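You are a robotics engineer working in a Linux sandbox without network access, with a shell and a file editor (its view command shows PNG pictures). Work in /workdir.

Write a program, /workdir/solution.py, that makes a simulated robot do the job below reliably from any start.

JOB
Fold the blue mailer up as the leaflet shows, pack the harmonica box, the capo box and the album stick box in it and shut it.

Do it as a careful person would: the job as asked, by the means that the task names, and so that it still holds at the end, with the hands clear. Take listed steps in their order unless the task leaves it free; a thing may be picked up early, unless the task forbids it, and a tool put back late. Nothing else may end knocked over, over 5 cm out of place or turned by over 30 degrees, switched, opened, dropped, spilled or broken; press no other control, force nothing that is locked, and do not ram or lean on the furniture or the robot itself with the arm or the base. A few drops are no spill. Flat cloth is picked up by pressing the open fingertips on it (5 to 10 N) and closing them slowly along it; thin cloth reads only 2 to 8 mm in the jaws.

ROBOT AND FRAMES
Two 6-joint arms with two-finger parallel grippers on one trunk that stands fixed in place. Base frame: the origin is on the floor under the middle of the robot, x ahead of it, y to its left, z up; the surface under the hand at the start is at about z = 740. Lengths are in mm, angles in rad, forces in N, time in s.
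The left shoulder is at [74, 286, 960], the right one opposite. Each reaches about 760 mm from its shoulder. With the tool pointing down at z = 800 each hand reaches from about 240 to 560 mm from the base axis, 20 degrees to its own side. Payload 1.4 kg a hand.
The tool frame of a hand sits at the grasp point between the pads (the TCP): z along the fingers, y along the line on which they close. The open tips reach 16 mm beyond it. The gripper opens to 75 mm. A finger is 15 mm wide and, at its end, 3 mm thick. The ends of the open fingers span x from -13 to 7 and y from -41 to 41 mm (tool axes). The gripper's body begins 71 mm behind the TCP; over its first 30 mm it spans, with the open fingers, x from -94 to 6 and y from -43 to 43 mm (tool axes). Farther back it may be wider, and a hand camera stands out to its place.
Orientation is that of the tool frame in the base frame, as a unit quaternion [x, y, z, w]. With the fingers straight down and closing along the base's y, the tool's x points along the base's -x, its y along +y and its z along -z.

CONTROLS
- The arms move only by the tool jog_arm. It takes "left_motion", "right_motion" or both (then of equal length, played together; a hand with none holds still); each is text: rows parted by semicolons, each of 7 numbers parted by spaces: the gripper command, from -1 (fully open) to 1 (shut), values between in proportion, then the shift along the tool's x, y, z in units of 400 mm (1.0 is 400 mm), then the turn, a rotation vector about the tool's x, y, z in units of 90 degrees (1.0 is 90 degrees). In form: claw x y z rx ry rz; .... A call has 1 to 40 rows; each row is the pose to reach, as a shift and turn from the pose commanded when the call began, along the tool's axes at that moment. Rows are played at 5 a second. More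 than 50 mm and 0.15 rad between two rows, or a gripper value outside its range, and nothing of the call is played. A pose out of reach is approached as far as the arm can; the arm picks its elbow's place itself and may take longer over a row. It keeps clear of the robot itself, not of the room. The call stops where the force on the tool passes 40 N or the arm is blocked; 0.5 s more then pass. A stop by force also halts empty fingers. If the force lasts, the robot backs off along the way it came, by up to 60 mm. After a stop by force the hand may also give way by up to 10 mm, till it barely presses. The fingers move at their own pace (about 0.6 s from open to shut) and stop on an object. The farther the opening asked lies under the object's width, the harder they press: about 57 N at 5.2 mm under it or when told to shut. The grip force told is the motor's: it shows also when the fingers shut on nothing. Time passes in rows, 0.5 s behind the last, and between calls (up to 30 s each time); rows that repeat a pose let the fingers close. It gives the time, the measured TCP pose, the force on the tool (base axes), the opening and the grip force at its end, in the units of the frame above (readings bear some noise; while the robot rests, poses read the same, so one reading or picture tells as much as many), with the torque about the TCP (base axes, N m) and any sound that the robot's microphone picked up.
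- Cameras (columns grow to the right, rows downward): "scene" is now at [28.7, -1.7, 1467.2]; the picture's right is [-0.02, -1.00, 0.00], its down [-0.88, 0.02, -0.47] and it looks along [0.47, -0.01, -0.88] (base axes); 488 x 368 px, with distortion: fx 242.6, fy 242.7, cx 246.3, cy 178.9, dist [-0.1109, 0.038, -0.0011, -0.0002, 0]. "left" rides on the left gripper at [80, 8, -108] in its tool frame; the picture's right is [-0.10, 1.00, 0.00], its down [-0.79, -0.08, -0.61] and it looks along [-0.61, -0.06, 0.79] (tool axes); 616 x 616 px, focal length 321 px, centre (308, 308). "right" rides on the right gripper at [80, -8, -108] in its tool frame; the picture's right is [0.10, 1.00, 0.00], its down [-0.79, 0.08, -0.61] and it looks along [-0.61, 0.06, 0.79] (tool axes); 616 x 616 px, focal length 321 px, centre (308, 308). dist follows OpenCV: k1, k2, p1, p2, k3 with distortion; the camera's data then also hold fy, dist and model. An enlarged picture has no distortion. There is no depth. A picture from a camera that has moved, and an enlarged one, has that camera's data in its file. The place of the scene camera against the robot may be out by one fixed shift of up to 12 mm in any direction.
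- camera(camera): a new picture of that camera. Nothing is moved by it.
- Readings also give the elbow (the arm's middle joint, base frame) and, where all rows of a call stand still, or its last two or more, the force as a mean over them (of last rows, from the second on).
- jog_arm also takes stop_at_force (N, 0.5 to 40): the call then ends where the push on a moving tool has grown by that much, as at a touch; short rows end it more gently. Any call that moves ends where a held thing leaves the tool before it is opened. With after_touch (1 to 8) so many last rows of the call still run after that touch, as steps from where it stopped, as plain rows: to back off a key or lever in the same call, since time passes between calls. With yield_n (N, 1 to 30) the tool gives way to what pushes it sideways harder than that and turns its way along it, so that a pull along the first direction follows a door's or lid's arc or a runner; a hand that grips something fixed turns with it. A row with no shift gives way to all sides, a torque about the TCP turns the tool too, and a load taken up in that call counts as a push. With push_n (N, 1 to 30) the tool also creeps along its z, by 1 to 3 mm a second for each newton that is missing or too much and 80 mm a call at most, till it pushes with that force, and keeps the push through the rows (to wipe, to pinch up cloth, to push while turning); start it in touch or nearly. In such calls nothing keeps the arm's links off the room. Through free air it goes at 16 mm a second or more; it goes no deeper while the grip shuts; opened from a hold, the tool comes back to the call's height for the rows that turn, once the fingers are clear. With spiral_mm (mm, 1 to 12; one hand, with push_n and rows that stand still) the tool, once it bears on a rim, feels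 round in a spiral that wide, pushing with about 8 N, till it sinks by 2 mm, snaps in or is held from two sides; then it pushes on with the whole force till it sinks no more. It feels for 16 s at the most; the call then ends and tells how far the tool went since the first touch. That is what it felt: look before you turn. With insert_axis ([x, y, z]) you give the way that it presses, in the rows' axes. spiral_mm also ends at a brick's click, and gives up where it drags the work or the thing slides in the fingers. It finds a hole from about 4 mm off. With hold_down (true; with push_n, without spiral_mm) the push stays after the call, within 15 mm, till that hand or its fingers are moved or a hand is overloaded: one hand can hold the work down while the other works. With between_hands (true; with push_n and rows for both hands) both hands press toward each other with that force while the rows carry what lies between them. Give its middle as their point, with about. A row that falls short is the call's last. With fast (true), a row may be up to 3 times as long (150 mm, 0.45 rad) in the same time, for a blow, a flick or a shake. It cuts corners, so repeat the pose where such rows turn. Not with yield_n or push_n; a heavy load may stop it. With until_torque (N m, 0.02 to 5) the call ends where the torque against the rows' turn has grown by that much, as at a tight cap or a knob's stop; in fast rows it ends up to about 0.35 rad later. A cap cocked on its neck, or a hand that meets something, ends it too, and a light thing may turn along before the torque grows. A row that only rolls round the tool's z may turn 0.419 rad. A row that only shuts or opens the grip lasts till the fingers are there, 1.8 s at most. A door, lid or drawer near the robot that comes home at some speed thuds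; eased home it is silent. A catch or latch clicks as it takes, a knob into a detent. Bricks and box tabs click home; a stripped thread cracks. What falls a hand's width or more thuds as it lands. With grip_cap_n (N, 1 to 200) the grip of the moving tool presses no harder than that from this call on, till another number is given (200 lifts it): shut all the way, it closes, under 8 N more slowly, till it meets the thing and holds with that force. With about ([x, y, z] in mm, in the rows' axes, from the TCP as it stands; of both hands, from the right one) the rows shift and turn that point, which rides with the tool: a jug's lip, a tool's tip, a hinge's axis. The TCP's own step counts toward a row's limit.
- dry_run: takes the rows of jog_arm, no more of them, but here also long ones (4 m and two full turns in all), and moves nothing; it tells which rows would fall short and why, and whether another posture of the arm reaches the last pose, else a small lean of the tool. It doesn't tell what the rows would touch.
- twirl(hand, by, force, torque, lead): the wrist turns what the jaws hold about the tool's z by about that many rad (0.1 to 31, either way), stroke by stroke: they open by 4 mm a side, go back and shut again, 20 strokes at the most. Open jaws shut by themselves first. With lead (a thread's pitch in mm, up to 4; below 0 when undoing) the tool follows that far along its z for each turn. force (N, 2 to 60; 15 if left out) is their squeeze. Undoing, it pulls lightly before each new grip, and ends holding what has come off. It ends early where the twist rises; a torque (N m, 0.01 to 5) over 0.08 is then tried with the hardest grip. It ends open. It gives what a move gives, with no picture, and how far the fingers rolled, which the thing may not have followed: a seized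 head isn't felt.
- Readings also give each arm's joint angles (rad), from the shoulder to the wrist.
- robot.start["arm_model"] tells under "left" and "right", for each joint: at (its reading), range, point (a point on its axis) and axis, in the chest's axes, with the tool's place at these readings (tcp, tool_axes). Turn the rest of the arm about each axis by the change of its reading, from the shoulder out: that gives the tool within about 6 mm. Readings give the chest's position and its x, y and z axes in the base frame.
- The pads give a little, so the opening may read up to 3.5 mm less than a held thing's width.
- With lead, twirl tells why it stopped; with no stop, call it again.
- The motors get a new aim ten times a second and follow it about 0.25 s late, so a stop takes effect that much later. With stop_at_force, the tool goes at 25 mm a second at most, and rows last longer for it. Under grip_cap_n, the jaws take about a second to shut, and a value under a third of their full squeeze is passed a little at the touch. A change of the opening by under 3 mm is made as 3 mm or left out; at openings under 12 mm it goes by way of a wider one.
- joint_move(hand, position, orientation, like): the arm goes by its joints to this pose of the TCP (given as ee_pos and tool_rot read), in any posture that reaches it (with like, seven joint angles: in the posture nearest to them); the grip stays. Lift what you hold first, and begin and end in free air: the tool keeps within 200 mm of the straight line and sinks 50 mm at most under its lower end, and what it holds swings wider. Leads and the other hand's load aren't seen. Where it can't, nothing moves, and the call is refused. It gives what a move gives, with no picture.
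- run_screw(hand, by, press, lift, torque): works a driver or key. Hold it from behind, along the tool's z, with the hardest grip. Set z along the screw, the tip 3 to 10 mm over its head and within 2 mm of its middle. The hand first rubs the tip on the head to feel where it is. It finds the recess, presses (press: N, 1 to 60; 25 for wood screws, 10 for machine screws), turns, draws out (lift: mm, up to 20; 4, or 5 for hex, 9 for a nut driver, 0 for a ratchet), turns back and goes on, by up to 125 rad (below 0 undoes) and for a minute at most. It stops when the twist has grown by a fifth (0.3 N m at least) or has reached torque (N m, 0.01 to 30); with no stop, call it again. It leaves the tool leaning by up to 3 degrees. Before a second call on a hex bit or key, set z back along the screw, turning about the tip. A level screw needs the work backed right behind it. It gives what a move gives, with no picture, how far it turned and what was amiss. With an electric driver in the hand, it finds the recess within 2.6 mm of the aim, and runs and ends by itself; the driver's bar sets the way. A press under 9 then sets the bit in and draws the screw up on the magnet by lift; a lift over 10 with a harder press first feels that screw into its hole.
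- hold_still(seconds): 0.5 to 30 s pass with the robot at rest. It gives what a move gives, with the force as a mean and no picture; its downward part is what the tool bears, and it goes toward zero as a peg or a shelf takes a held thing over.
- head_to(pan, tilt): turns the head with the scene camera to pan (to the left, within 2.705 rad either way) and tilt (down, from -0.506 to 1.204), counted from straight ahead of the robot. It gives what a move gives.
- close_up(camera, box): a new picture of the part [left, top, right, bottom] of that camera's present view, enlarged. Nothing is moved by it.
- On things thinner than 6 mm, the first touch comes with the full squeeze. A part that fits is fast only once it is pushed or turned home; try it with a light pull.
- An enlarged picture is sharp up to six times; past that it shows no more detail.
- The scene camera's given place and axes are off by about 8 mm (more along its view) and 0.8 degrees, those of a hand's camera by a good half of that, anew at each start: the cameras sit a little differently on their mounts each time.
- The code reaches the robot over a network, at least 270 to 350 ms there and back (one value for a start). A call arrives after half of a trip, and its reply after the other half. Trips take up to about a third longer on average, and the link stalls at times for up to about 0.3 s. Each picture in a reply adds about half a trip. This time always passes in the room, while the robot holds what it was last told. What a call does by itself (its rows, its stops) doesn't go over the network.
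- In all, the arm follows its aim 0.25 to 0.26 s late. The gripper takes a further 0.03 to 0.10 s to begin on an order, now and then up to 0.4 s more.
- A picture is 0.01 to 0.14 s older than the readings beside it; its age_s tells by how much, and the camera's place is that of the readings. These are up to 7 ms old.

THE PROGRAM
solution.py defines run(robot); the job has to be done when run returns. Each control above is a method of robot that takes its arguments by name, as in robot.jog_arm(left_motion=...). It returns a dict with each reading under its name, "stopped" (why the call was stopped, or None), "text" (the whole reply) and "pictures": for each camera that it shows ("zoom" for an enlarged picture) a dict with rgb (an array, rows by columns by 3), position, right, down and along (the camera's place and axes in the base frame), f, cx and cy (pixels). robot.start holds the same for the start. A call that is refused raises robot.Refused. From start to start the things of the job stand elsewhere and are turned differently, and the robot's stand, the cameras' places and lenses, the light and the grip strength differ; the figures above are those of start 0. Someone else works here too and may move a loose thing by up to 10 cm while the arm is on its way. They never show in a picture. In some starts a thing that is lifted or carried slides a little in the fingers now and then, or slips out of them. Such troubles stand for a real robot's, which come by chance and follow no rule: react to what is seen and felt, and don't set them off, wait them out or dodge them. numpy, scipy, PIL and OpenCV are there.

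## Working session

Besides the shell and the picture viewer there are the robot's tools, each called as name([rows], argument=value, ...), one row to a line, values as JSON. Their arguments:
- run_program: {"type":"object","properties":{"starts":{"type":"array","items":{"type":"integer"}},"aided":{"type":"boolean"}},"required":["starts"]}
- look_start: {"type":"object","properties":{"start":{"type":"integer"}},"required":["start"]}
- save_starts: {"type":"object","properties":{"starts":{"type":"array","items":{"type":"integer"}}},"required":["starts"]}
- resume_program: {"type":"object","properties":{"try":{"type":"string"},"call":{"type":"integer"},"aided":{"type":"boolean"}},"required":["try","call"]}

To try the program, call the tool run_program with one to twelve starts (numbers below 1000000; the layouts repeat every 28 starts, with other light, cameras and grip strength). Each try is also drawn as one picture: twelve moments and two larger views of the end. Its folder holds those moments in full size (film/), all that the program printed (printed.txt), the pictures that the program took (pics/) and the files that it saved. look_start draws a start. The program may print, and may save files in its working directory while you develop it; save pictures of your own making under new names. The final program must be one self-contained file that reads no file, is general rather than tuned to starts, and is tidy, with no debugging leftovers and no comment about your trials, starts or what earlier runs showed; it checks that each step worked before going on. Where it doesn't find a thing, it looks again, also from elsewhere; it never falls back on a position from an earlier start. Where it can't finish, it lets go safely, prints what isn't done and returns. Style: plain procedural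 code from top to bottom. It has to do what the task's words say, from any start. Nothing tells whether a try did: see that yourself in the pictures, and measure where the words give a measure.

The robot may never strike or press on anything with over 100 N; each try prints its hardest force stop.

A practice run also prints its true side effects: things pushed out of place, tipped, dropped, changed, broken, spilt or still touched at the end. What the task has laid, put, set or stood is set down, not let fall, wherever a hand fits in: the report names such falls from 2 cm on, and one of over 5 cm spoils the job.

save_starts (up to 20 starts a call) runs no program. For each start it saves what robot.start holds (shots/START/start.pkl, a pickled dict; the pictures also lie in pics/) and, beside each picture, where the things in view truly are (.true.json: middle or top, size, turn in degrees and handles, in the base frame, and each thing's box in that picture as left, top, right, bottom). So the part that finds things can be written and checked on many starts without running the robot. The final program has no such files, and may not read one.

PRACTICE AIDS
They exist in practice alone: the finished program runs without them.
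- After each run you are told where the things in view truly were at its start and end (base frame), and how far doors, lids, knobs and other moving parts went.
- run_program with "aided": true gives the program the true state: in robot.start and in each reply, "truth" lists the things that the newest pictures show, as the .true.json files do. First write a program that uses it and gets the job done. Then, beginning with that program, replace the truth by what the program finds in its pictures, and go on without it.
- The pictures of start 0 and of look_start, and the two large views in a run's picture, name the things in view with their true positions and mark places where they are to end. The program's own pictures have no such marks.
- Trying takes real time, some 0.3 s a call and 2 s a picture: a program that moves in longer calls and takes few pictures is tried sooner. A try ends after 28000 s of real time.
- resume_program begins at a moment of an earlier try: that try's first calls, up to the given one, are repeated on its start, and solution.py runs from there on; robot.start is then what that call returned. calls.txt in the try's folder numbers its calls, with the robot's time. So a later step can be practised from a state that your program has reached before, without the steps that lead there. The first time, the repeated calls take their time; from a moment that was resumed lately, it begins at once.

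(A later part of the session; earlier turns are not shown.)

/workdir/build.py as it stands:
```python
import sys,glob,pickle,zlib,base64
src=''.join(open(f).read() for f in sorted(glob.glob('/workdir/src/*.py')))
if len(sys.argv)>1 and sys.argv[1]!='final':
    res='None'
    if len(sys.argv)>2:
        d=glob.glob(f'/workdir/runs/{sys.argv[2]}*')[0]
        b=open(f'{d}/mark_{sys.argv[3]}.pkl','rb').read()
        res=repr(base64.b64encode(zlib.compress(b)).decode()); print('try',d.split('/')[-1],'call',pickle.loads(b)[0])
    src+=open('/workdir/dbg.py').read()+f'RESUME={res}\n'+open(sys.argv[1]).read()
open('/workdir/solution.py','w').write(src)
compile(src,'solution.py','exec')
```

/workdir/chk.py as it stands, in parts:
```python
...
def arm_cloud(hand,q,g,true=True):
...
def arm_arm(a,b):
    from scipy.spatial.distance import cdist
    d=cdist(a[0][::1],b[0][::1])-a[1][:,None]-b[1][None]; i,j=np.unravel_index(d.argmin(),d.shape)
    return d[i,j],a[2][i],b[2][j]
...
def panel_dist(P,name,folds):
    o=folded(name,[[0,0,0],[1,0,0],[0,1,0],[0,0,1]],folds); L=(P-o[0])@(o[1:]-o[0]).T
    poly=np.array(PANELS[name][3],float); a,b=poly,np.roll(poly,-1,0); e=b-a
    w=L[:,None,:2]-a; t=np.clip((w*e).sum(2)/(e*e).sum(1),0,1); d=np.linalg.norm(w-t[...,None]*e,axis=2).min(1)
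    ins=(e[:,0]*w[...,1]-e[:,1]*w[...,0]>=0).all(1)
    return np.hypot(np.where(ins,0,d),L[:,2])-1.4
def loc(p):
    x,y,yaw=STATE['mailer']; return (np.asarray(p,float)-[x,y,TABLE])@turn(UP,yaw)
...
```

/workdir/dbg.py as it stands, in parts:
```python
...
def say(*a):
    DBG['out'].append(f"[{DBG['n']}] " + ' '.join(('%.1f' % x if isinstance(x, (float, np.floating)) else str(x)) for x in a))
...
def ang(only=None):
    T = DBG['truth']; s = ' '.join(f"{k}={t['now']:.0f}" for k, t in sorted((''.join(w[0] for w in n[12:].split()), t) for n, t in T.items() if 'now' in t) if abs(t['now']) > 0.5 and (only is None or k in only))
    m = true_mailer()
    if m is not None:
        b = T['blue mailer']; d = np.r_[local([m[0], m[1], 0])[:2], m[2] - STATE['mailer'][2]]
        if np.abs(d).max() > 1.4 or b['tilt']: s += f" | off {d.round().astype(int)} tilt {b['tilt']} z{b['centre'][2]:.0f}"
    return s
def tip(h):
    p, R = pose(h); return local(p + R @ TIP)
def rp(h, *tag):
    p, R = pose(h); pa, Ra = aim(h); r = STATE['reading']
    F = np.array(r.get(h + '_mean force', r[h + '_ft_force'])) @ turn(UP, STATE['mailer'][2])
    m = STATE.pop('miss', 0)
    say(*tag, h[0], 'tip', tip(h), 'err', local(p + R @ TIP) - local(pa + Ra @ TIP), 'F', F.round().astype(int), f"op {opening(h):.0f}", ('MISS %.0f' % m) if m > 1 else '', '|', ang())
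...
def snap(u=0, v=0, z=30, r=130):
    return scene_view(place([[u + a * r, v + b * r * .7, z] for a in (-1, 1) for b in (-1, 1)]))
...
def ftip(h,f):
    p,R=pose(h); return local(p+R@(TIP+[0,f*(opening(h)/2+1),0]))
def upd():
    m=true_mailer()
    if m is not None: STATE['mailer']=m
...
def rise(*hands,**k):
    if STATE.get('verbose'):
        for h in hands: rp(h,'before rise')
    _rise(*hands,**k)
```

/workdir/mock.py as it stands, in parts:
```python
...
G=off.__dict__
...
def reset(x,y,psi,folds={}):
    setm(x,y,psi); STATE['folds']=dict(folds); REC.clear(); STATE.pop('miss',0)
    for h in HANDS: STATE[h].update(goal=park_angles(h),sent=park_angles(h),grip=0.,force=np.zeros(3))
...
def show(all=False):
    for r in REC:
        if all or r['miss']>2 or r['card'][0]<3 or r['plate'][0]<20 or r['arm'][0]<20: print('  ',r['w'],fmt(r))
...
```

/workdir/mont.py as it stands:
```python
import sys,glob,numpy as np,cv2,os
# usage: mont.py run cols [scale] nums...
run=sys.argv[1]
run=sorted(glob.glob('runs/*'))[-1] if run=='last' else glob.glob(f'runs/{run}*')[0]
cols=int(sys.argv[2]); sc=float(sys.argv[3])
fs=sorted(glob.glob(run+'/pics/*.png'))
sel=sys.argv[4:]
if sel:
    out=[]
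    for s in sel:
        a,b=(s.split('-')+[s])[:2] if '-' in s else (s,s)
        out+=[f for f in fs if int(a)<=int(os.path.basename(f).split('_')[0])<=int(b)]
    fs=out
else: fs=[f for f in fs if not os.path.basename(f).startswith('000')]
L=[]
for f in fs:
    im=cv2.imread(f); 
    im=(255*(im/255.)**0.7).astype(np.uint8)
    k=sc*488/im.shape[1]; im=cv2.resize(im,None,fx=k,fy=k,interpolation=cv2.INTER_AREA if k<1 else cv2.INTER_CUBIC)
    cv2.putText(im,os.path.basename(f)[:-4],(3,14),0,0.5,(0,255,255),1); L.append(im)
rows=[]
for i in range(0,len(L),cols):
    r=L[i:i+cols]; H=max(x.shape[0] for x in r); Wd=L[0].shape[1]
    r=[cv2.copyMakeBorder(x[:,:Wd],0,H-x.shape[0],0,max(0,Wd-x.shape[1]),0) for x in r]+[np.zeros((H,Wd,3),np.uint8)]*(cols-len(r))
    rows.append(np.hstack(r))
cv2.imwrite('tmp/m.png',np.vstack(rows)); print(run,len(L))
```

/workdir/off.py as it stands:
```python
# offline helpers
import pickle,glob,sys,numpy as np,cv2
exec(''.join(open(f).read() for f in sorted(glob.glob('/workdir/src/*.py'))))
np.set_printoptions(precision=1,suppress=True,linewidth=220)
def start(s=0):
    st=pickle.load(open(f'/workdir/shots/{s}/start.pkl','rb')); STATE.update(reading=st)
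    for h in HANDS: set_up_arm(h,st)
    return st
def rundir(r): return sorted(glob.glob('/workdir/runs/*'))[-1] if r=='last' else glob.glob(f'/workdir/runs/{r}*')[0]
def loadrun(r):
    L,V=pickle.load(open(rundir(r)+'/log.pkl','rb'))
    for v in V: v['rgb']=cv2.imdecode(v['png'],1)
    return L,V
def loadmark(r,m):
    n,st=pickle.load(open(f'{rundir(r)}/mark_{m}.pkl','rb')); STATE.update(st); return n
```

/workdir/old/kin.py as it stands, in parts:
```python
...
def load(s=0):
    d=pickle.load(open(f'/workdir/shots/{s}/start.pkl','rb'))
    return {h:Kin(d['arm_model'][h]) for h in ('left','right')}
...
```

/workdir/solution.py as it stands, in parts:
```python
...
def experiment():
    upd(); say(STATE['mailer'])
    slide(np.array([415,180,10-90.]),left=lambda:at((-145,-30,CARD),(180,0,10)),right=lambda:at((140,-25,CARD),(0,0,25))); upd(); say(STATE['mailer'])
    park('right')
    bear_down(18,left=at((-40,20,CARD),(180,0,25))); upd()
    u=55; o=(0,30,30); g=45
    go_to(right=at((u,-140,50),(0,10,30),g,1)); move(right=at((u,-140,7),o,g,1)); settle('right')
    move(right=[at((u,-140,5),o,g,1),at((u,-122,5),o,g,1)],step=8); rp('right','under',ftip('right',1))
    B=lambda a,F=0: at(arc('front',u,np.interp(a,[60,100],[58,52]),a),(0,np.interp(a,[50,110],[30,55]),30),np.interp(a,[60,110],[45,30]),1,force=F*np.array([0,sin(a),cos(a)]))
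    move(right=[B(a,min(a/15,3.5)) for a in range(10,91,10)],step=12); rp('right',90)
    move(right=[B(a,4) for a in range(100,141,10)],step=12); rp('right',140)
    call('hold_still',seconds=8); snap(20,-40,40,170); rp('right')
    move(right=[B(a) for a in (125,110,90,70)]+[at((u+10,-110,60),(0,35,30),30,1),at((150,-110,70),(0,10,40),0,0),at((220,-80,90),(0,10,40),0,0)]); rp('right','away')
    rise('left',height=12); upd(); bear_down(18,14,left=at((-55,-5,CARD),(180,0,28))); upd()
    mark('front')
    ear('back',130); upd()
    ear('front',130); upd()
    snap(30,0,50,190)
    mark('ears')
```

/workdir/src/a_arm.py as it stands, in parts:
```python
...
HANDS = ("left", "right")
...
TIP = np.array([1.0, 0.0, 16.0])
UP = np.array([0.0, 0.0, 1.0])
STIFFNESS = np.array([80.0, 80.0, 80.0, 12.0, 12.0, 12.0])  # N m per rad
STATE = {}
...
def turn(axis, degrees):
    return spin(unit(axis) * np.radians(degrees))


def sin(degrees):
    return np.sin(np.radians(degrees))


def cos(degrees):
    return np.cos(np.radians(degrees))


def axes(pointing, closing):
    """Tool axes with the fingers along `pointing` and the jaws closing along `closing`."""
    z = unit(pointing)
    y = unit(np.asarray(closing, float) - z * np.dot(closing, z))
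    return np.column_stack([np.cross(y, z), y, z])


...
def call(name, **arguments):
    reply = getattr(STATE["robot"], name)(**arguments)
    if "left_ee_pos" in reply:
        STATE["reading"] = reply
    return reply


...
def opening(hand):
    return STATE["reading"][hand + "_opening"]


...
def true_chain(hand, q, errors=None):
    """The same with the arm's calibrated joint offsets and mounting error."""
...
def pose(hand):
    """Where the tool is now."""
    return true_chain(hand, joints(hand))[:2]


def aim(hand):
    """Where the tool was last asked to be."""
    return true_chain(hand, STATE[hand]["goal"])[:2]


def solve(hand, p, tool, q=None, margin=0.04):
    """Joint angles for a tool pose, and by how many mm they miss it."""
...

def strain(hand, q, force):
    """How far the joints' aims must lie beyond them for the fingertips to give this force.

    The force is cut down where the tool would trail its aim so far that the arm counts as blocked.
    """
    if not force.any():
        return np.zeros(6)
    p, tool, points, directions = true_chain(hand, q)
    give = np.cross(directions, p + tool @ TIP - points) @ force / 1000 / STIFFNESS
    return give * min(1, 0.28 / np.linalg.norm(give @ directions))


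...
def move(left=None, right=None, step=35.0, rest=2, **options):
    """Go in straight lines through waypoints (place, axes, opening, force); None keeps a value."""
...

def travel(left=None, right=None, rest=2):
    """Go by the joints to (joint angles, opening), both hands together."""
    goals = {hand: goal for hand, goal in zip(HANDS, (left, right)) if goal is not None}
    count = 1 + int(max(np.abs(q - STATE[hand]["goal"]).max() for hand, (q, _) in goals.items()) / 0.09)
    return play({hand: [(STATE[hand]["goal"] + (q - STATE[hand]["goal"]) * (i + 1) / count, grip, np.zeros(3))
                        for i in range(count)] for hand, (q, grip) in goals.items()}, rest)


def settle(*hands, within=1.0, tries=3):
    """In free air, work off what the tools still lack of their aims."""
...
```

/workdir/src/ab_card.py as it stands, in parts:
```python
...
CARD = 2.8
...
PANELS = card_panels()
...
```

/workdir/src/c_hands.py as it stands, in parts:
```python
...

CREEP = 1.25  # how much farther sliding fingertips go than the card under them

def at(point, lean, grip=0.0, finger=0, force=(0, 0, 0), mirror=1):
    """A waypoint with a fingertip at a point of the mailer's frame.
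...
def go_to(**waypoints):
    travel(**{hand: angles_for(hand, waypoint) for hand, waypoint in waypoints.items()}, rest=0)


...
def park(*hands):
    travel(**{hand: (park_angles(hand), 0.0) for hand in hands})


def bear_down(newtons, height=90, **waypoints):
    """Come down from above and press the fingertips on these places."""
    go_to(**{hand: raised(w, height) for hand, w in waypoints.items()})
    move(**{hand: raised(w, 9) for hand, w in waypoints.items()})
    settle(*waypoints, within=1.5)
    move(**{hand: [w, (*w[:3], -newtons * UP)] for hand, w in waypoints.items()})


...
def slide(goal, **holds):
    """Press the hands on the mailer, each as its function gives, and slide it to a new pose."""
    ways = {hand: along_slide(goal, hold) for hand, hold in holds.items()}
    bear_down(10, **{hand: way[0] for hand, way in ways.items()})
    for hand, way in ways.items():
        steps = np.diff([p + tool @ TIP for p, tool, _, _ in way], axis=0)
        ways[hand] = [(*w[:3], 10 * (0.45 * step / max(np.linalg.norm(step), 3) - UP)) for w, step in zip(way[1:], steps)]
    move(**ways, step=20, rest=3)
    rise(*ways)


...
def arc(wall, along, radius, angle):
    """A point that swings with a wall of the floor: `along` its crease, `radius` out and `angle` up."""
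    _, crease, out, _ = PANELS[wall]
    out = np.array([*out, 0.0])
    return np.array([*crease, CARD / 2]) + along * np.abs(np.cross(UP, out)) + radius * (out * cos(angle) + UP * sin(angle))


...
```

```bash
cd /workdir; cat $(ls -d runs/* | tail -1)/out.txt; python3 mont.py last 2 1.1
```

```text
[143] [363.1 182.9 -68. ]
[151] [403.1 183.3 -75. ]
[164] under [  52.8 -123.7    3.5] r tip [  52.8 -103.2   15.3] err [-2.2 -1.6 -1.5] F [ 1 -1  1] op 45  | bw=71 fw=15 lbe=-1 llw=23 lwt=1 rfe=1
[165] 90 r tip [ 65.1 -59.   45.5] err [ 10.1 -13.  -23.2] F [ 0 -3 -1] op 36  | bw=71 fw=52 lbe=-1 llw=23 lwt=1 rfe=1 | off [ 3 10  5] tilt 0 z741
[166] 140 r tip [ 68.1 -32.3  12.3] err [ 13.1 -22.3 -35.7] F [ 3 -7  4] op 30  | bw=72 fw=38 lbe=-1 llw=23 lwt=1 rfe=1 | off [ 4 14  8] tilt 0 z741
[168] r tip [ 68.7 -31.4  11.9] err [ 13.7 -21.4 -36.1] F [ 3 -9  4] op 30  | bw=72 fw=39 lbe=-1 llw=23 lwt=1 rfe=1 | off [ 4 14  8] tilt 0 z741
[169] away r tip [220.9 -79.4  88.2] err [ 0.9  0.6 -1.7] F [ 0 -1  0] op 0  | bw=71 fw=25 lbe=-1 llw=23 lwt=1 rfe=1 riw=17 | off [ 4 14  8] tilt 0 z741
[176] MARK front
[176] Traceback (most recent call last):
  File "solution.py", line 811, in run
    experiment()
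    ~~~~~~~~~~^^
  File "solution.py", line 857, in experiment
    ear('back',130); upd()
    ~~~^^^^^^^^^^^^
  File "solution.py", line 836, in ear
    go_to(**{h:E(-10,95,0,70)})
    ~~~~~^^^^^^^^^^^^^^^^^^^^^^
  File "solution.py", line 646, in go_to
    travel(**{hand: angles_for(hand, waypoint) for hand, waypoint in waypoints.items()}, rest=0)
                    ~~~~~~~~~~^^^^^^^^^^^^^^^^
  File "solution.py", line 641, in angles_for
    raise Trouble(f"a place is out of the {hand} hand's reach")
<run_path>.Trouble: a place is out of the right hand's reach

runs/031_start0 2
```

View /workdir/tmp/m.png

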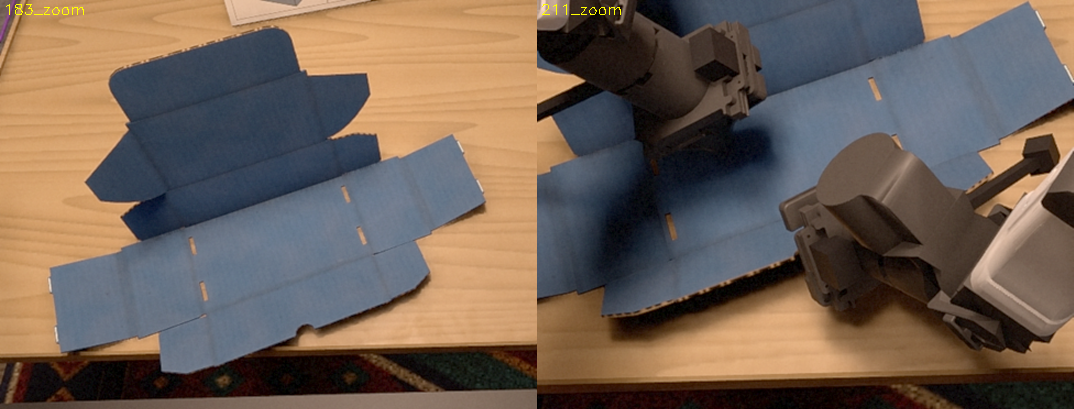

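```bash
cd /workdir; cat > t.py <<'E'
from off import *
for r in ('029','030','031'):
    L,V=loadrun(r); print(r)
    for n,name,a,tr,m in L:
        if n<138 or not tr: continue
        T={t['name']:t for t in tr}
        print(n,name,[ (k,T.get('blue mailer '+k,{}).get('now')) for k in ('back wall','front wall','lid')], T.get('blue mailer',{}).get('centre'),T.get('blue mailer',{}).get('yaw'))
E
python3 t.py | cut -c1-150
```

```text
029
138 close_up [('back wall', 140.9), ('front wall', None), ('lid', 3.0)] [381.0, 186.0, 741.0] -72.0
139 hold_still [('back wall', 142.0), ('front wall', None), ('lid', 2.9)] [381.0, 186.0, 741.0] -72.0
140 jog_arm [('back wall', None), ('front wall', 14.8), ('lid', None)] [374.0, 185.0, 741.0] -70.0
141 jog_arm [('back wall', 82.6), ('front wall', None), ('lid', 1.4)] [374.0, 185.0, 741.0] -70.0
142 close_up [('back wall', 82.6), ('front wall', None), ('lid', 1.4)] [374.0, 185.0, 741.0] -70.0
030
143 jog_arm [('back wall', 81.6), ('front wall', 14.9), ('lid', 6.4)] [382.0, 155.0, 742.0] -70.0
144 jog_arm [('back wall', 97.2), ('front wall', 15.1), ('lid', 10.7)] [494.0, 170.0, 742.0] -40.0
145 jog_arm [('back wall', 96.2), ('front wall', 15.1), ('lid', 10.6)] [494.0, 170.0, 742.0] -40.0
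146 jog_arm [('back wall', 95.9), ('front wall', 15.1), ('lid', 10.6)] [494.0, 170.0, 742.0] -40.0
147 jog_arm [('back wall', 95.7), ('front wall', 15.1), ('lid', 10.6)] [494.0, 170.0, 742.0] -40.0
148 jog_arm [('back wall', 96.0), ('front wall', 15.1), ('lid', 10.6)] [494.0, 170.0, 742.0] -40.0
149 jog_arm [('back wall', 91.0), ('front wall', 15.2), ('lid', 10.0)] [517.0, 161.0, 742.0] -45.0
150 jog_arm [('back wall', 84.5), ('front wall', 15.2), ('lid', 10.0)] [517.0, 160.0, 741.0] -44.0
151 jog_arm [('back wall', 84.5), ('front wall', 15.2), ('lid', 10.0)] [517.0, 160.0, 741.0] -44.0
152 jog_arm [('back wall', 84.5), ('front wall', 15.2), ('lid', 10.0)] [517.0, 160.0, 741.0] -44.0
153 jog_arm [('back wall', 89.9), ('front wall', 15.2), ('lid', 10.4)] [564.0, 69.0, 742.0] -43.0
154 jog_arm [('back wall', 75.5), ('front wall', 15.2), ('lid', 29.1)] [559.0, 50.0, 742.0] -54.0
031
143 hold_still [('back wall', None), ('front wall', None), ('lid', 1.4)] [374.0, 185.0, 741.0] -70.0
144 jog_arm [('back wall', None), ('front wall', None), ('lid', None)] [374.0, 185.0, 741.0] -70.0
145 jog_arm [('back wall', None), ('front wall', None), ('lid', None)] [374.0, 185.0, 741.0] -70.0
146 jog_arm [('back wall', None), ('front wall', None), ('lid', None)] [374.0, 185.0, 741.0] -70.0
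147 jog_arm [('back wall', None), ('front wall', None), ('lid', None)] [374.0, 185.0, 741.0] -70.0
148 jog_arm [('back wall', None), ('front wall', None), ('lid', None)] [374.0, 185.0, 741.0] -70.0
149 jog_arm [('back wall', None), ('front wall', None), ('lid', None)] [374.0, 185.0, 742.0] -70.0
150 jog_arm [('back wall', None), ('front wall', None), ('lid', None)] [413.0, 184.0, 741.0] -76.0
151 jog_arm [('back wall', None), ('front wall', None), ('lid', None)] [414.0, 184.0, 741.0] -77.0
152 jog_arm [('back wall', 71.2), ('front wall', 15.0), ('lid', 0.0)] [414.0, 184.0, 741.0] -77.0
153 jog_arm [('back wall', 71.2), ('front wall', 15.0), ('lid', 0.0)] [414.0, 184.0, 741.0] -77.0
154 jog_arm [('back wall', 71.2), ('front wall', 15.0), ('lid', 0.0)] [414.0, 184.0, 741.0] -77.0
155 jog_arm [('back wall', 71.2), ('front wall', 15.0), ('lid', 0.0)] [414.0, 184.0, 741.0] -77.0
156 jog_arm [('back wall', 71.2), ('front wall', 15.0), ('lid', 0.0)] [414.0, 184.0, 741.0] -77.0
157 jog_arm [('back wall', 71.2), ('front wall', 15.0), ('lid', 0.0)] [414.0, 184.0, 741.0] -77.0
158 jog_arm [('back wall', 71.2), ('front wall', 15.0), ('lid', 0.0)] [414.0, 184.0, 741.0] -77.0
159 jog_arm [('back wall', 71.2), ('front wall', 15.0), ('lid', 0.0)] [414.0, 184.0, 741.0] -77.0
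160 jog_arm [('back wall', 71.2), ('front wall', 15.0), ('lid', 0.0)] [414.0, 184.0, 741.0] -77.0
161 jog_arm [('back wall', 71.2), ('front wall', 15.0), ('lid', 0.0)] [414.0, 184.0, 741.0] -77.0
162 jog_arm [('back wall', 71.2), ('front wall', 15.0), ('lid', 0.0)] [414.0, 184.0, 741.0] -77.0
163 jog_arm [('back wall', 71.2), ('front wall', 15.0), ('lid', 0.0)] [414.0, 184.0, 741.0] -77.0
164 jog_arm [('back wall', 71.2), ('front wall', 15.1), ('lid', 0.0)] [414.0, 184.0, 741.0] -77.0
165 jog_arm [('back wall', 71.4), ('front wall', 51.7), ('lid', 0.0)] [424.0, 183.0, 741.0] -72.0
166 jog_arm [('back wall', 71.5), ('front wall', 38.4), ('lid', 0.0)] [429.0, 183.0, 741.0] -69.0
167 hold_still [('back wall', 71.5), ('front wall', 38.7), ('lid', 0.0)] [429.0, 183.0, 741.0] -69.0
168 close_up [('back wall', 71.5), ('front wall', 38.7), ('lid', 0.0)] [429.0, 183.0, 741.0] -69.0
169 jog_arm [('back wall', 71.3), ('front wall', 25.0), ('lid', 0.0)] [429.0, 183.0, 741.0] -69.0
170 jog_arm [('back wall', 71.3), ('front wall', 25.0), ('lid', 0.0)] [429.0, 183.0, 741.0] -69.0
171 jog_arm [('back wall', 71.3), ('front wall', 25.0), ('lid', 0.0)] [429.0, 183.0, 741.0] -69.0
172 jog_arm [('back wall', 71.3), ('front wall', 25.0), ('lid', 0.0)] [429.0, 183.0, 741.0] -69.0
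173 jog_arm [('back wall', 71.3), ('front wall', 25.0), ('lid', 0.0)] [429.0, 183.0, 741.0] -69.0
174 jog_arm [('back wall', 71.3), ('front wall', 25.0), ('lid', 0.0)] [429.0, 183.0, 741.0] -69.0
175 jog_arm [('back wall', 71.3), ('front wall', 25.0), ('lid', 0.0)] [429.0, 183.0, 741.0] -69.0
176 jog_arm [('back wall', 71.3), ('front wall', 25.0), ('lid', 0.0)] [429.0, 183.0, 741.0] -69.0
```

```bash
cd /workdir; cat >> chk.py <<'E'
NAMES={'front wall':'front','back wall':'back','lid':'lid','tuck flap':'flap','lid flap':'flap'}
for _s in ('left','right'):
    NAMES.update({f'{_s} front ear':f'{_s} front ear',f'{_s} back ear':f'{_s} back ear',f'{_s} outer wall':f'{_s} outer',f'{_s} wall top':f'{_s} top',f'{_s} inner wall':f'{_s} inner',f'{_s} lid wing':f'{_s} wing'})
def replay(run,mark_run,mark,calls,hands=HANDS,near=6):
    L,V=loadrun(run); loadmark(mark_run,mark); t0,m0=STATE['true0']; folds={}
    for n,name,a,tr,m in L:
        T={t['name']:t for t in tr or []}
        for k,t in T.items():
            if 'now' in t and k[12:] in NAMES: folds[NAMES[k[12:]]]=t['now']
        if 'blue mailer' in T:
            b=T['blue mailer']; mm=np.array([*b['centre'][:2],b['yaw']]); d=turn(UP,m0[2]-t0[2])[:2,:2]@(mm[:2]-t0[:2]); STATE['mailer']=np.r_[m0[:2]+d,m0[2]+mm[2]-t0[2]]
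        if n in calls:
            print(n,{k:v for k,v in folds.items() if abs(v)>2})
            C={h:arm_cloud(h,a[h][0],a[h][3]) for h in HANDS}
            for h in hands:
                c=C[h]; P=loc(c[0]); p,R=true_chain(h,a[h][0])[:2]
                print('  ',h,'tips',[loc(p+R@(TIP+[0,f*(a[h][3]/2+1),0])) for f in (1,-1)],'z',(R[:,2]@turn(UP,STATE['mailer'][2])).round(2)*100,'lag',((a[h][1]-a[h][0])*1000).round())
                for nme in PANELS:
                    d=panel_dist(P,nme,folds)-c[1]
                    if d.min()<near: i=d.argmin(); print('      ',nme,'%.1f'%d[i],c[2][i],P[i],'tool',(c[0][i]-p)@R)
            print('   arms',arm_arm(C['left'],C['right']))
E
cat > t.py <<'E'
from chk import *
start(0)
replay('031','029','back',(150,164,165,166,167))
E
python3 t.py; python3 - <<'E'
import json,glob
print([t['name'] for t in json.load(open(glob.glob('/workdir/shots/0/*scene*.true.json')[0]))] if glob.glob('/workdir/shots/0/*scene*.true.json') else glob.glob('/workdir/shots/0/*'))
E
```

```text
150 {'left wing': 23.4, 'left inner': 17.7, 'right inner': 16.8}
   left tips [array([-143.9,  -16.2,    1.6]), array([-144.2,  -18.2,    1.9])] z [ 14. -15. -98.] lag [  -5.   39.  -23. -201.  -17.  -49.]
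       left outer -1.4 tip [-143.7  -15.     1.4] tool [ 1.   2.2 16. ]
   right tips [array([145.9, -22.7,   2. ]), array([146.2, -20.7,   2. ])] z [-42.   7. -91.] lag [-24.  70.  13. -52.  87. -10.]
       right outer -0.8 tip [146.4 -19.6   2. ] tool [ 1.  -2.2 16. ]
   arms (np.float64(145.94085523792637), np.str_('body'), np.str_('body'))
164 {'left wing': 23.4, 'left inner': 17.7, 'right inner': 16.8, 'back': 71.2, 'front': 15.1}
   left tips [array([-41.9,  18.5,   1.5]), array([-41.9,  16.5,   1.5])] z [ 42.  -1. -91.] lag [ 5. 96. 53. 17. 39. -5.]
       floor -1.3 tip [-41.9  19.7   1.5] tool [ 1.   2.2 16. ]
   right tips [array([  52.8, -123.7,    3.5]), array([ 52.8, -82.8,  27. ])] z [-50.  43. -75.] lag [-10.  18. -16.  17. -12. -13.]
       front 1.2 tip [  53.2 -131.6   19.3] tool [-7.5 22.6  0.5]
   arms (np.float64(77.6795752358062), np.str_('body'), np.str_('fing'))
165 {'left wing': 23.4, 'left inner': 17.7, 'right inner': 16.8, 'back': 71.4, 'front': 51.7}
   left tips [array([-42. ,  16.9,   1.3]), array([-42.1,  14.9,   1.3])] z [ 43.  -3. -90.] lag [ 5. 94. 53. 36. 41. -3.]
       floor -1.3 tip [-41.8  18.1   1.3] tool [ 1.   2.2 16. ]
   right tips [array([ 55.1, -87.8,  32.5]), array([ 56.2, -59.4,  58.5])] z [-42.  62. -66.] lag [  -8.    2.   -6. -109.   54.  -27.]
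       front 0.9 tip [ 60.6 -85.5  31.2] tool [ 7.  18.3 16. ]
   arms (np.float64(54.80387849129253), np.str_('body'), np.str_('fing'))
166 {'left wing': 23.4, 'left inner': 17.7, 'right inner': 16.8, 'back': 71.5, 'front': 38.4}
   left tips [array([-42.2,  17.1,   1.6]), array([-42.5,  15.2,   1.6])] z [ 43.  -4. -90.] lag [ 7. 94. 53. 46. 41. -2.]
       floor -1.3 tip [-42.7  14.    1.5] tool [ 1.  -2.2 16. ]
   right tips [array([ 56.3, -65.7,   0. ]), array([ 57. , -44.5,  24.5])] z [-37.  71. -60.] lag [-23.  22. -38. -65.   4. -10.]
       floor 3.5 tip [ 61.9 -63.4  -0.8] tool [ 7.  15.2 16. ]
       front -0.8 fing [  28.3 -116.    45.8] tool [-50.   15.2 -37. ]
   arms (np.float64(54.96961406802777), np.str_('body'), np.str_('body'))
167 {'left wing': 23.4, 'left inner': 17.7, 'right inner': 16.8, 'back': 71.5, 'front': 38.7}
   left tips [array([-42.2,  17.2,   1.6]), array([-42.5,  15.2,   1.6])] z [ 43.  -4. -90.] lag [ 7. 94. 53. 46. 41. -0.]
       floor -1.3 tip [-42.7  14.1   1.5] tool [ 1.  -2.2 16. ]
   right tips [array([ 57. , -64.9,  -0.4]), array([ 57.8, -43.6,  24.1])] z [-37.  71. -60.] lag [-21.  20. -36. -65.   4. -10.]
       floor 3.0 tip [ 62.6 -62.6  -1.1] tool [ 7.  15.2 16. ]
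       front -0.7 fing [  29.  -115.1   45.4] tool [-50.   15.2 -37. ]
   arms (np.float64(54.20330565477274), np.str_('body'), np.str_('body'))
['/workdir/shots/0/start.pkl', '/workdir/shots/0/pics']
```

```bash
cd /workdir; sed -i 's/def replay(run,mark_run,mark,calls,hands=HANDS,near=6):/def replay(run,mark_run,mark,calls,hands=HANDS,near=6,folds={}):/; s/t0,m0=STATE\[.true0.\]; folds={}/t0,m0=STATE["true0"]; folds=dict(folds)/' chk.py; cat > t.py <<'E'
from chk import *
start(0)
replay('031','029','back',(144,145,149,150,151,152,153,154,155),near=25,folds={'back':83,'left wing':27},hands=('left',))
L,V=loadrun('031')
for n,name,a,tr,m in L[:12]:
    print(n,[(t['name'][12:],t['now'],t['centre']) for t in tr if 'now' in t and ('lid' in t['name'] or 'back' in t['name'] or 'flap' in t['name'])])
L,V=loadrun('029')
for n,name,a,tr,m in L[-3:]:
    print(n,[(t['name'][12:],t['now'],t['centre']) for t in tr if 'now' in t and ('lid' in t['name'] or 'back' in t['name'] or 'flap' in t['name'])])
E
python3 t.py | cut -c1-330 | grep -v "arms\|outer\|top\|floor\|ear .* tip\|inner .* tool"
```

```text
144 {'back': 83, 'left wing': 26.6, 'left inner': 17.0, 'right inner': 16.4}
   left tips [array([-145.7,  -29. ,   94. ]), array([-145.7,  -31. ,   94. ])] z [ 18.   0. -98.] lag [  8. -16.  10. -15.  -8. -12.]
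145 {'back': 83, 'left wing': 26.6, 'left inner': 17.0, 'right inner': 16.4}
   left tips [array([-147.1,  -33.3,    8.7]), array([-147.1,  -35.3,    8.7])] z [ 17.  -2. -98.] lag [  8.  10.   5. -13.  -5.   1.]
149 {'back': 83, 'left wing': 26.6, 'left inner': 17.0, 'right inner': 16.4}
   left tips [array([-146.2,  -32. ,    2. ]), array([-146.1,  -34. ,    2.1])] z [ 17.  -1. -99.] lag [ -3.  44.  27. -19. -21.   5.]
150 {'back': 83, 'left wing': 23.4, 'left inner': 17.7, 'right inner': 16.8}
   left tips [array([-143.9,  -16.2,    1.6]), array([-144.2,  -18.2,    1.9])] z [ 14. -15. -98.] lag [  -5.   39.  -23. -201.  -17.  -49.]
       left back ear 24.3 body [-145.9   43.3   72. ] tool [ -1.7  50.  -62. ]
       left wing 3.6 body [-142.1   47.2  105.7] tool [-10.5  50.  -95. ]
151 {'back': 83, 'left wing': 23.4, 'left inner': 17.7, 'right inner': 16.8}
   left tips [array([-135.6,   22.1,   96.2]), array([-135.8,   20.2,   96.1])] z [ 18.   1. -98.] lag [ -3. -13. -14.  35. -10.  -3.]
       lid 14.9 body [-97.3  63.  182.9] tool [-45.5  50.  -62. ]
       flap 16.1 body [-88.8  61.7 184.4] tool [-54.3  50.  -62. ]
       left wing 6.6 body [-114.3   65.6  179.8] tool [-28.  50. -62.]
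152 {'back': 71.2, 'left wing': 23.4, 'left inner': 17.7, 'right inner': 16.8, 'front': 15.0}
   left tips [array([-136.8,   16.2,   96.5]), array([-137.1,   14.2,   96.5])] z [ 18.  -1. -98.] lag [ -3. -13. -12.   9. -10.  -4.]
       left wing 22.9 body [-149.3   66.7  172.7] tool [  7.  50. -62.]
153 {'back': 71.2, 'left wing': 23.4, 'left inner': 17.7, 'right inner': 16.8, 'front': 15.0}
   left tips [array([-43.3,  19.8,  91.7]), array([-43.3,  17.8,  91.7])] z [ 41.  -0. -91.] lag [  4.  21. -19. -19. -21.  26.]
154 {'back': 71.2, 'left wing': 23.4, 'left inner': 17.7, 'right inner': 16.8, 'front': 15.0}
   left tips [array([-41.4,  18.5,  10.1]), array([-41.4,  16.5,  10.1])] z [ 42.  -1. -91.] lag [  5.  18.   5. -12. -10.   8.]
       back 15.0 body [-79.9  67.9  77.9] tool [  7.  50. -62.]
       lid 14.8 body [-79.9  67.9  77.9] tool [  7.  50. -62.]
       left back ear 24.8 body [-79.9  67.9  77.9] tool [  7.  50. -62.]
       left wing 18.9 body [-79.9  67.9  77.9] tool [  7.  50. -62.]
155 {'back': 71.2, 'left wing': 23.4, 'left inner': 17.7, 'right inner': 16.8, 'front': 15.0}
   left tips [array([-39.6,  23.7,  12.8]), array([-39.6,  21.7,  12.8])] z [ 42.   1. -91.] lag [  6. -20.  -9. -10.  10.  -6.]
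       back 13.7 body [-78.1  72.2  81.3] tool [  7.  50. -62.]
       lid 11.9 body [-78.1  72.2  81.3] tool [  7.  50. -62.]
       left wing 17.5 body [-81.6  72.1  88.8] tool [  7.   50.  -70.2]
143 [('left lid wing', 26.6, [392.0, 316.0, 872.0]), ('left back ear', -0.7, [390.0, 326.0, 776.0]), ('tuck flap', 0.0, [452.0, 214.0, 961.0]), ('lid', 1.4, [444.0, 211.0, 871.0])]
144 [('left lid wing', 26.6, [392.0, 316.0, 872.0]), ('right lid wing', -1.3, [486.0, 99.0, 871.0]), ('right back ear', -0.7, [478.0, 89.0, 776.0]), ('left back ear', -0.7, [390.0, 326.0, 776.0])]
145 [('right back ear', -0.7, [478.0, 89.0, 776.0]), ('left back ear', -0.7, [390.0, 326.0, 776.0]), ('left lid wing', 26.6, [392.0, 316.0, 872.0])]
146 [('right back ear', -0.7, [478.0, 89.0, 776.0]), ('left back ear', -0.7, [390.0, 326.0, 776.0]), ('left lid wing', 26.6, [392.0, 316.0, 872.0])]
147 [('right back ear', -0.7, [478.0, 89.0, 776.0]), ('left back ear', -0.7, [390.0, 326.0, 776.0]), ('left lid wing', 26.6, [392.0, 316.0, 872.0])]
148 [('right back ear', -0.7, [478.0, 89.0, 776.0]), ('left back ear', -0.7, [390.0, 326.0, 776.0]), ('left lid wing', 26.6, [392.0, 316.0, 872.0])]
149 [('right back ear', -0.7, [478.0, 89.0, 776.0]), ('left back ear', -0.7, [390.0, 326.0, 776.0]), ('left lid wing', 26.6, [392.0, 316.0, 872.0])]
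150 [('left back ear', -0.7, [452.0, 324.0, 775.0]), ('right back ear', -0.7, [511.0, 78.0, 775.0]), ('left lid wing', 23.4, [474.0, 319.0, 868.0])]
151 [('left lid wing', 23.4, [475.0, 319.0, 868.0]), ('left back ear', -0.7, [453.0, 324.0, 775.0]), ('right lid wing', -1.3, [540.0, 92.0, 865.0]), ('right back ear', -0.7, [512.0, 78.0, 775.0])]
152 [('left lid wing', 23.4, [475.0, 319.0, 868.0]), ('left back ear', -0.7, [453.0, 324.0, 775.0]), ('lid', 0.0, [512.0, 208.0, 865.0]), ('back wall', 71.2, [483.0, 201.0, 776.0]), ('tuck flap', 0.0, [540.0, 214.0, 951.0]), ('right lid wing', -1.3, [540.0, 92.0, 865.0])]
153 [('lid', 0.0, [512.0, 208.0, 865.0]), ('left lid wing', 23.4, [475.0, 319.0, 868.0]), ('back wall', 71.2, [483.0, 201.0, 776.0]), ('left back ear', -0.7, [453.0, 324.0, 775.0]), ('tuck flap', 0.0, [540.0, 214.0, 951.0]), ('right lid wing', -1.3, [540.0, 92.0, 865.0])]
154 [('back wall', 71.2, [483.0, 201.0, 776.0]), ('left back ear', -0.7, [453.0, 324.0, 775.0]), ('lid', 0.0, [512.0, 208.0, 865.0]), ('left lid wing', 23.4, [475.0, 319.0, 868.0]), ('right back ear', -0.7, [512.0, 78.0, 775.0])]
140 [('left lid wing', 26.6, [392.0, 316.0, 872.0]), ('left back ear', -0.7, [390.0, 326.0, 776.0]), ('right back ear', -0.7, [478.0, 89.0, 776.0])]
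141 [('left lid wing', 26.6, [392.0, 316.0, 872.0]), ('left back ear', -0.7, [390.0, 326.0, 776.0]), ('tuck flap', 0.0, [452.0, 214.0, 961.0]), ('lid', 1.4, [444.0, 211.0, 871.0]), ('back wall', 82.6, [434.0, 207.0, 778.0])]
142 [('left lid wing', 26.6, [392.0, 316.0, 872.0]), ('left back ear', -0.7, [390.0, 326.0, 776.0]), ('tuck flap', 0.0, [452.0, 214.0, 961.0]), ('lid', 1.4, [444.0, 211.0, 871.0]), ('back wall', 82.6, [434.0, 207.0, 778.0])]
```

```bash
cd /workdir
python3 - <<'E'
s=open('src/a_arm.py').read()
s=s.replace('''def strain(hand, q, force):''','''def levers(hand, q):
    """How far the fingertips go for each radian of each joint, and the joints' axes."""
    p, tool, points, directions = true_chain(hand, q)
    return np.cross(directions, p + tool @ TIP - points), directions


def strain(hand, q, force):''')
s=s.replace('''    p, tool, points, directions = true_chain(hand, q)
    give = np.cross(directions, p + tool @ TIP - points) @ force / 1000 / STIFFNESS
''','''    lever, directions = levers(hand, q)
    give = lever @ force / 1000 / STIFFNESS
''')
s=s.replace('''def travel(left=None''','''def lack(hand):
    """How far the fingertips are short of their aim."""
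    (p, tool), (p_aim, tool_aim) = pose(hand), aim(hand)
    return p_aim - p + (tool_aim - tool) @ TIP


def follow(most=8.0, level=False, **ways):
    """Go through waypoints against a resistance, adding the force that it turns out to need.

    `most` limits that force; with `level` the push downward is left as it is given.
    """
    mask = np.array([1, 1, not level])
    extra = {hand: np.zeros(3) for hand in ways}
    for stage in zip(*ways.values()):
        if not move(**{hand: (*w[:3], w[3] + extra[hand]) for hand, w in zip(ways, stage)}, step=14, rest=1):
            return False
        for hand in ways:
            lever = levers(hand, STATE[hand]["goal"])[0]
            give = lever.T @ (lever / STIFFNESS[:, None]) / 1000
            extra[hand] += 0.7 * mask * np.linalg.solve(give + 0.5 * np.eye(3), mask * lack(hand))
            extra[hand] *= min(1, most / (np.linalg.norm(extra[hand]) + 1e-9))
    return True


def travel(left=None''')
open('src/a_arm.py','w').write(s)
s=open('src/c_hands.py').read()
s=s.replace('''    move(**ways, step=20, rest=3)
    rise(*ways)''','''    follow(6, True, **{hand: way + way[-1:] for hand, way in ways.items()})
    rise(*ways)''').replace('CREEP = 1.25','CREEP = 1.12')
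open('src/c_hands.py','w').write(s)
s=open('dbg.py').read()
s+='''
_lack=lack
def lack(h):
    l=_lack(h)
    if STATE.get('verbose'):
        say('   ',h[0],'tip',tip(h).round().astype(int),'lack',(l@turn(UP,STATE['mailer'][2])).round().astype(int),'ff',STATE[h]['force']@turn(UP,STATE['mailer'][2]),'op %.0f'%opening(h),ang(STATE['verbose']) if h==STATE.get('vh',h) else '')
    return l
'''
open('dbg.py','w').write(s)
E
cat > e.py <<'E'
def front_wall():
    u=30; g=45
    bear_down(17,60,left=at((-35,-10,CARD),(180,0,25))); upd()
    B=lambda p,F=(0,0,0): at(p,(0,30,32),g,1,force=F)
    go_to(right=at((u+20,-140,70),(0,10,32),g,1)); move(right=B((u,-140,7))); settle('right')
    move(right=[B((u,-140,5)),B((u,-122,5))],step=8); rp('right','under',ftip('right',1))
    STATE['verbose']=('fw',)
    follow(right=[B(arc('front',u,np.interp(a,[0,30],[63,58]),a),min(a/14,3.5)*np.array([0,sin(a),cos(a)])) for a in (12,24,36,48,60,70,78,78)])
    call('hold_still',seconds=4); rp('right')
    move(right=[B(arc('front',u,60,a)) for a in (60,40)]+[B((u,-135,25)),at((u,-150,30),(0,30,32),0)]); rp('right','out')
    rise('left',height=12); upd(); bear_down(17,12,left=at((-35,20,CARD),(180,0,25))); upd()
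    C=lambda a,F=0,r=54: at(arc('front',u,r,a),(0,np.interp(a,[40,100],[35,55]),35),force=F*np.array([0,sin(a),cos(a)]))
    move(right=[C(10,0,85),C(14,0,56)]); settle('right'); rp('right','under')
    follow(right=[C(a,np.clip((a-25)/9,0,4.5)) for a in (30,45,60,72,84,96,108,120,130,138,143,143)])
    STATE['verbose']=0
    call('hold_still',seconds=8); snap(20,-40,40,170); rp('right')
    move(right=[C(a) for a in (125,110,90,70)]+[at((u+20,-115,55),(0,35,35)),at((150,-115,70),(0,10,40)),at((220,-80,90),(0,10,40))]); rp('right','away')
def ear(end,top,m=1):
    t=-1 if end=='front' else 1
    h='right' if m>0 else 'left'
    def E(a,r=42,F=0,z=35):
        lean=(0,0,30) if t<0 else (-90,-50,np.interp(a,[0,60,130],[12,27,40]))
        return at((100+r*cos(a)+4*sin(a),t*(62-r*sin(a)+4*cos(a)),z),lean,force=F*np.array([-sin(a),-t*cos(a),0]),mirror=m)
    go_to(**{h:E(5,110,0,70)})
    move(**{h:[E(-9,75),E(-14,44)]}); settle(h); rp(h,'behind ear')
    STATE['verbose']=('fw','bw',h[0]+end[0]+'e')
    follow(4,**{h:[E(a,42,np.clip(a/15,0,2)) for a in (10,30,50,70,90,110,top,top)]}); STATE['verbose']=0
    call('hold_still',seconds=7); snap(60*m,0,50,150)
    move(**{h:[E(100),E(70),at((150,-10,55),(0,0,30) if t<0 else (-90,-50,25),mirror=m),at((200,-10,80),(0,0,30) if t<0 else (-90,-50,25),mirror=m)]}); rp(h,'out')
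def experiment():
    upd(); say(STATE['mailer']); STATE['verbose']=('bw',); STATE['vh']='left'
    slide(np.array([412,170,8-90.]),left=lambda:at((-150,-42,CARD),(180,-12,10)),right=lambda:at((140,-30,CARD),(0,10,25))); upd(); say(STATE['mailer'],ang())
    STATE['verbose']=0; STATE['vh']='right'
    park('right'); mark('slid')
    front_wall()
    rise('left',height=12); upd(); bear_down(18,14,left=at((-55,-5,CARD),(180,0,28))); upd()
    mark('front')
    ear('back',130); upd()
    ear('front',130); upd()
    snap(30,0,50,190)
    mark('ears')
E
cat >> mock.py <<'E'
G['lack']=lambda h:np.zeros(3)
E
cat > t.py <<'E'
from mock import *
import mock
exec(open('e.py').read())
reset(363,183,22,{'back':83,'front':15,'left wing':27,'left inner':17,'right inner':16})
_s=slide
def slide(g,**k):
    OPT['card']=False; _s(g,**k); STATE['mailer']=g; OPT['card']=True
def mark(n):
    if n=='front': STATE['folds']['front']=87
OPT['ignore']=('front','right front ear','right back ear','right inner')
experiment(); show()
E
python3 t.py; python3 build.py e.py 029 back
```

```text
   slide:718 miss 0 | jm 0.23 3 | card 999 | plate 8 cam* | arm 150 body body
   follow:272 miss 0 | jm 0.27 3 | card 999 | plate 14 j5* | arm 150 body body
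   front_wall:5 miss 0 | jm 0.99 3 | card 20 fing table | plate 14 body | arm 28 body* fing
   front_wall:6 miss 0 | jm 0.99 3 | card 18 fing table | plate 14 body | arm 17 body* fing
   follow:272 miss 0 | jm 1.1 3 | card 27 fing table | plate 35 body | arm 9 body* fing
   follow:272 miss 0 | jm 1.1 3 | card 38 fing table | plate 43 body | arm 7 body* tip
   follow:272 miss 0 | jm 1.1 3 | card 48 fing table | plate 53 body | arm 9 body* tip
   follow:272 miss 0 | jm 1.1 3 | card 57 fing table | plate 64 body | arm 5 body* tip
   follow:272 miss 0 | jm 1.2 3 | card 65 fing table | plate 76 body | arm 1.9 body fing
   follow:272 miss 0 | jm 1.2 3 | card 69 fing table | plate 86 body | arm 1.1 body fing
   follow:272 miss 0 | jm 1.2 6 | card 71 fing table | plate 94 body | arm 1.3 body fing
   follow:272 miss 0 | jm 1.2 6 | card 71 fing table | plate 94 body | arm 1.3 body fing
   front_wall:10 miss 0 | jm 0.92 3 | card 38 fing table | plate 0 body | arm 2.6 body fing
   front_wall:11 miss 0 | jm 0.81 6 | card -1.3 body lid | plate 164 j5 | arm 105 body body
   front_wall:11 miss 0 | jm 0.81 6 | card -1.4 body lid | plate 177 j5 | arm 120 body body
   front_wall:11 miss 0 | jm 0.81 6 | card -1.2 body lid | plate 152 j5* | arm 106 body* tip
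   front_wall:13 miss 0 | jm 0.85 3 | card 26 fing table | plate 0 body | arm 80 body* body
   follow:272 miss 0 | jm 0.93 3 | card 32 fing table | plate 16 body | arm 64 body* tip
   follow:272 miss 0 | jm 0.93 3 | card 51 body front | plate 29 body | arm 15 body* tip
   follow:272 miss 0 | jm 0.93 3 | card 45 body front | plate 35 body | arm 15 body* tip
   follow:272 miss 0 | jm 0.85 4 | card 37 body front | plate 41 body | arm 18 body* tip
   front_wall:17 miss 0 | jm 0.73 4 | card 19 body front | plate 22 body | arm 15 body* fing
   experiment:36 miss 0 | jm 0.81 6 | card -1.3 body lid | plate 156 j5* | arm 197 body body
try 029_start0 call 142
```

```bash
cd /workdir; python3 - <<'E'
s=open('e.py').read()
a=s.index('def front_wall'); b=s.index('def ear')
s='''def front_wall():
    u=52; g=45
    bear_down(25,60,left=at((-50,-10,CARD),(180,0,28))); upd(); rp('left')
    B=lambda p,F=(0,0,0): at(p,(-8,30,32),g,1,force=F)
    go_to(right=at((u+20,-140,70),(0,10,32),g,1)); move(right=B((u,-140,7))); settle('right')
    move(right=[B((u,-140,5)),B((u,-122,5))],step=8); rp('right','under',ftip('right',1))
    STATE['verbose']=('fw',)
    follow(right=[B(arc('front',u,np.interp(a,[0,30],[63,58]),a),min(a/14,3.5)*np.array([0,sin(a),cos(a)])) for a in (12,24,36,48,60,70,78,78)])
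    call('hold_still',seconds=4); rp('right')
    move(right=[B(arc('front',u,60,a)) for a in (60,40)]+[B((u,-125,22)),at((u,-125,15),(-8,30,32),0)]); rp('right','out')
    rise('left',height=12); upd(); bear_down(25,12,left=at((-45,20,CARD),(180,0,28))); upd()
    C=lambda a,F=0,r=54: at(arc('front',u,r,a),(-8,np.interp(a,[40,100],[35,55]),35),force=F*np.array([0,sin(a),cos(a)]))
    move(right=[C(14,0,56)]); settle('right'); rp('right','under')
    follow(right=[C(a,np.clip((a-25)/9,0,4.5)) for a in (30,45,60,72,84,96,108,120,130,138,143,143)])
    STATE['verbose']=0
    call('hold_still',seconds=8); snap(20,-40,40,170); rp('right')
    move(right=[C(a) for a in (125,110,90,70)]+[at((u+20,-105,55),(0,35,35)),at((150,-105,70),(0,10,40)),at((220,-80,90),(0,10,40))]); rp('right','away')
'''+s[b:]
s=s.replace('[412,170,8-90.]','[420,170,6-90.]').replace("(180,-12,10)","(180,0,10)").replace('(-150,-42,CARD)','(-160,-42,CARD)').replace("bear_down(18,14,left=at((-55,-5,CARD),(180,0,28)))","bear_down(25,14,left=at((-55,-5,CARD),(180,0,28)))")
open('e.py','w').write(s)
E
python3 t.py; python3 build.py e.py 029 back
```

```text
   front_wall:11 miss 0 | jm 0.72 6 | card -1.2 body lid | plate 171 j5 | arm 90 body body
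   front_wall:11 miss 0 | jm 0.72 6 | card -1.3 body lid | plate 184 j5 | arm 104 body body
   front_wall:11 miss 0 | jm 0.72 6 | card -1.4 body left wing | plate 150 j5* | arm 85 body* fing
   experiment:36 miss 0 | jm 0.72 6 | card -1.4 body left wing | plate 154 j5* | arm 210 body body
try 029_start0 call 142
```

```bash
cd /workdir; sed -i 's/at((-45,20,CARD)/at((-40,18,CARD)/' e.py; python3 t.py; python3 build.py e.py 029 back
```

```text
   front_wall:11 miss 0 | jm 0.73 6 | card -0.65 body lid | plate 170 j5 | arm 88 body body
   front_wall:11 miss 0 | jm 0.74 6 | card -1 body lid | plate 183 j5 | arm 101 body body
   front_wall:11 miss 0 | jm 0.74 6 | card -1.3 body left wing | plate 148 j5* | arm 81 body* fing
   experiment:36 miss 0 | jm 0.74 6 | card -1.3 body left wing | plate 153 j5* | arm 205 body body
try 029_start0 call 142
```

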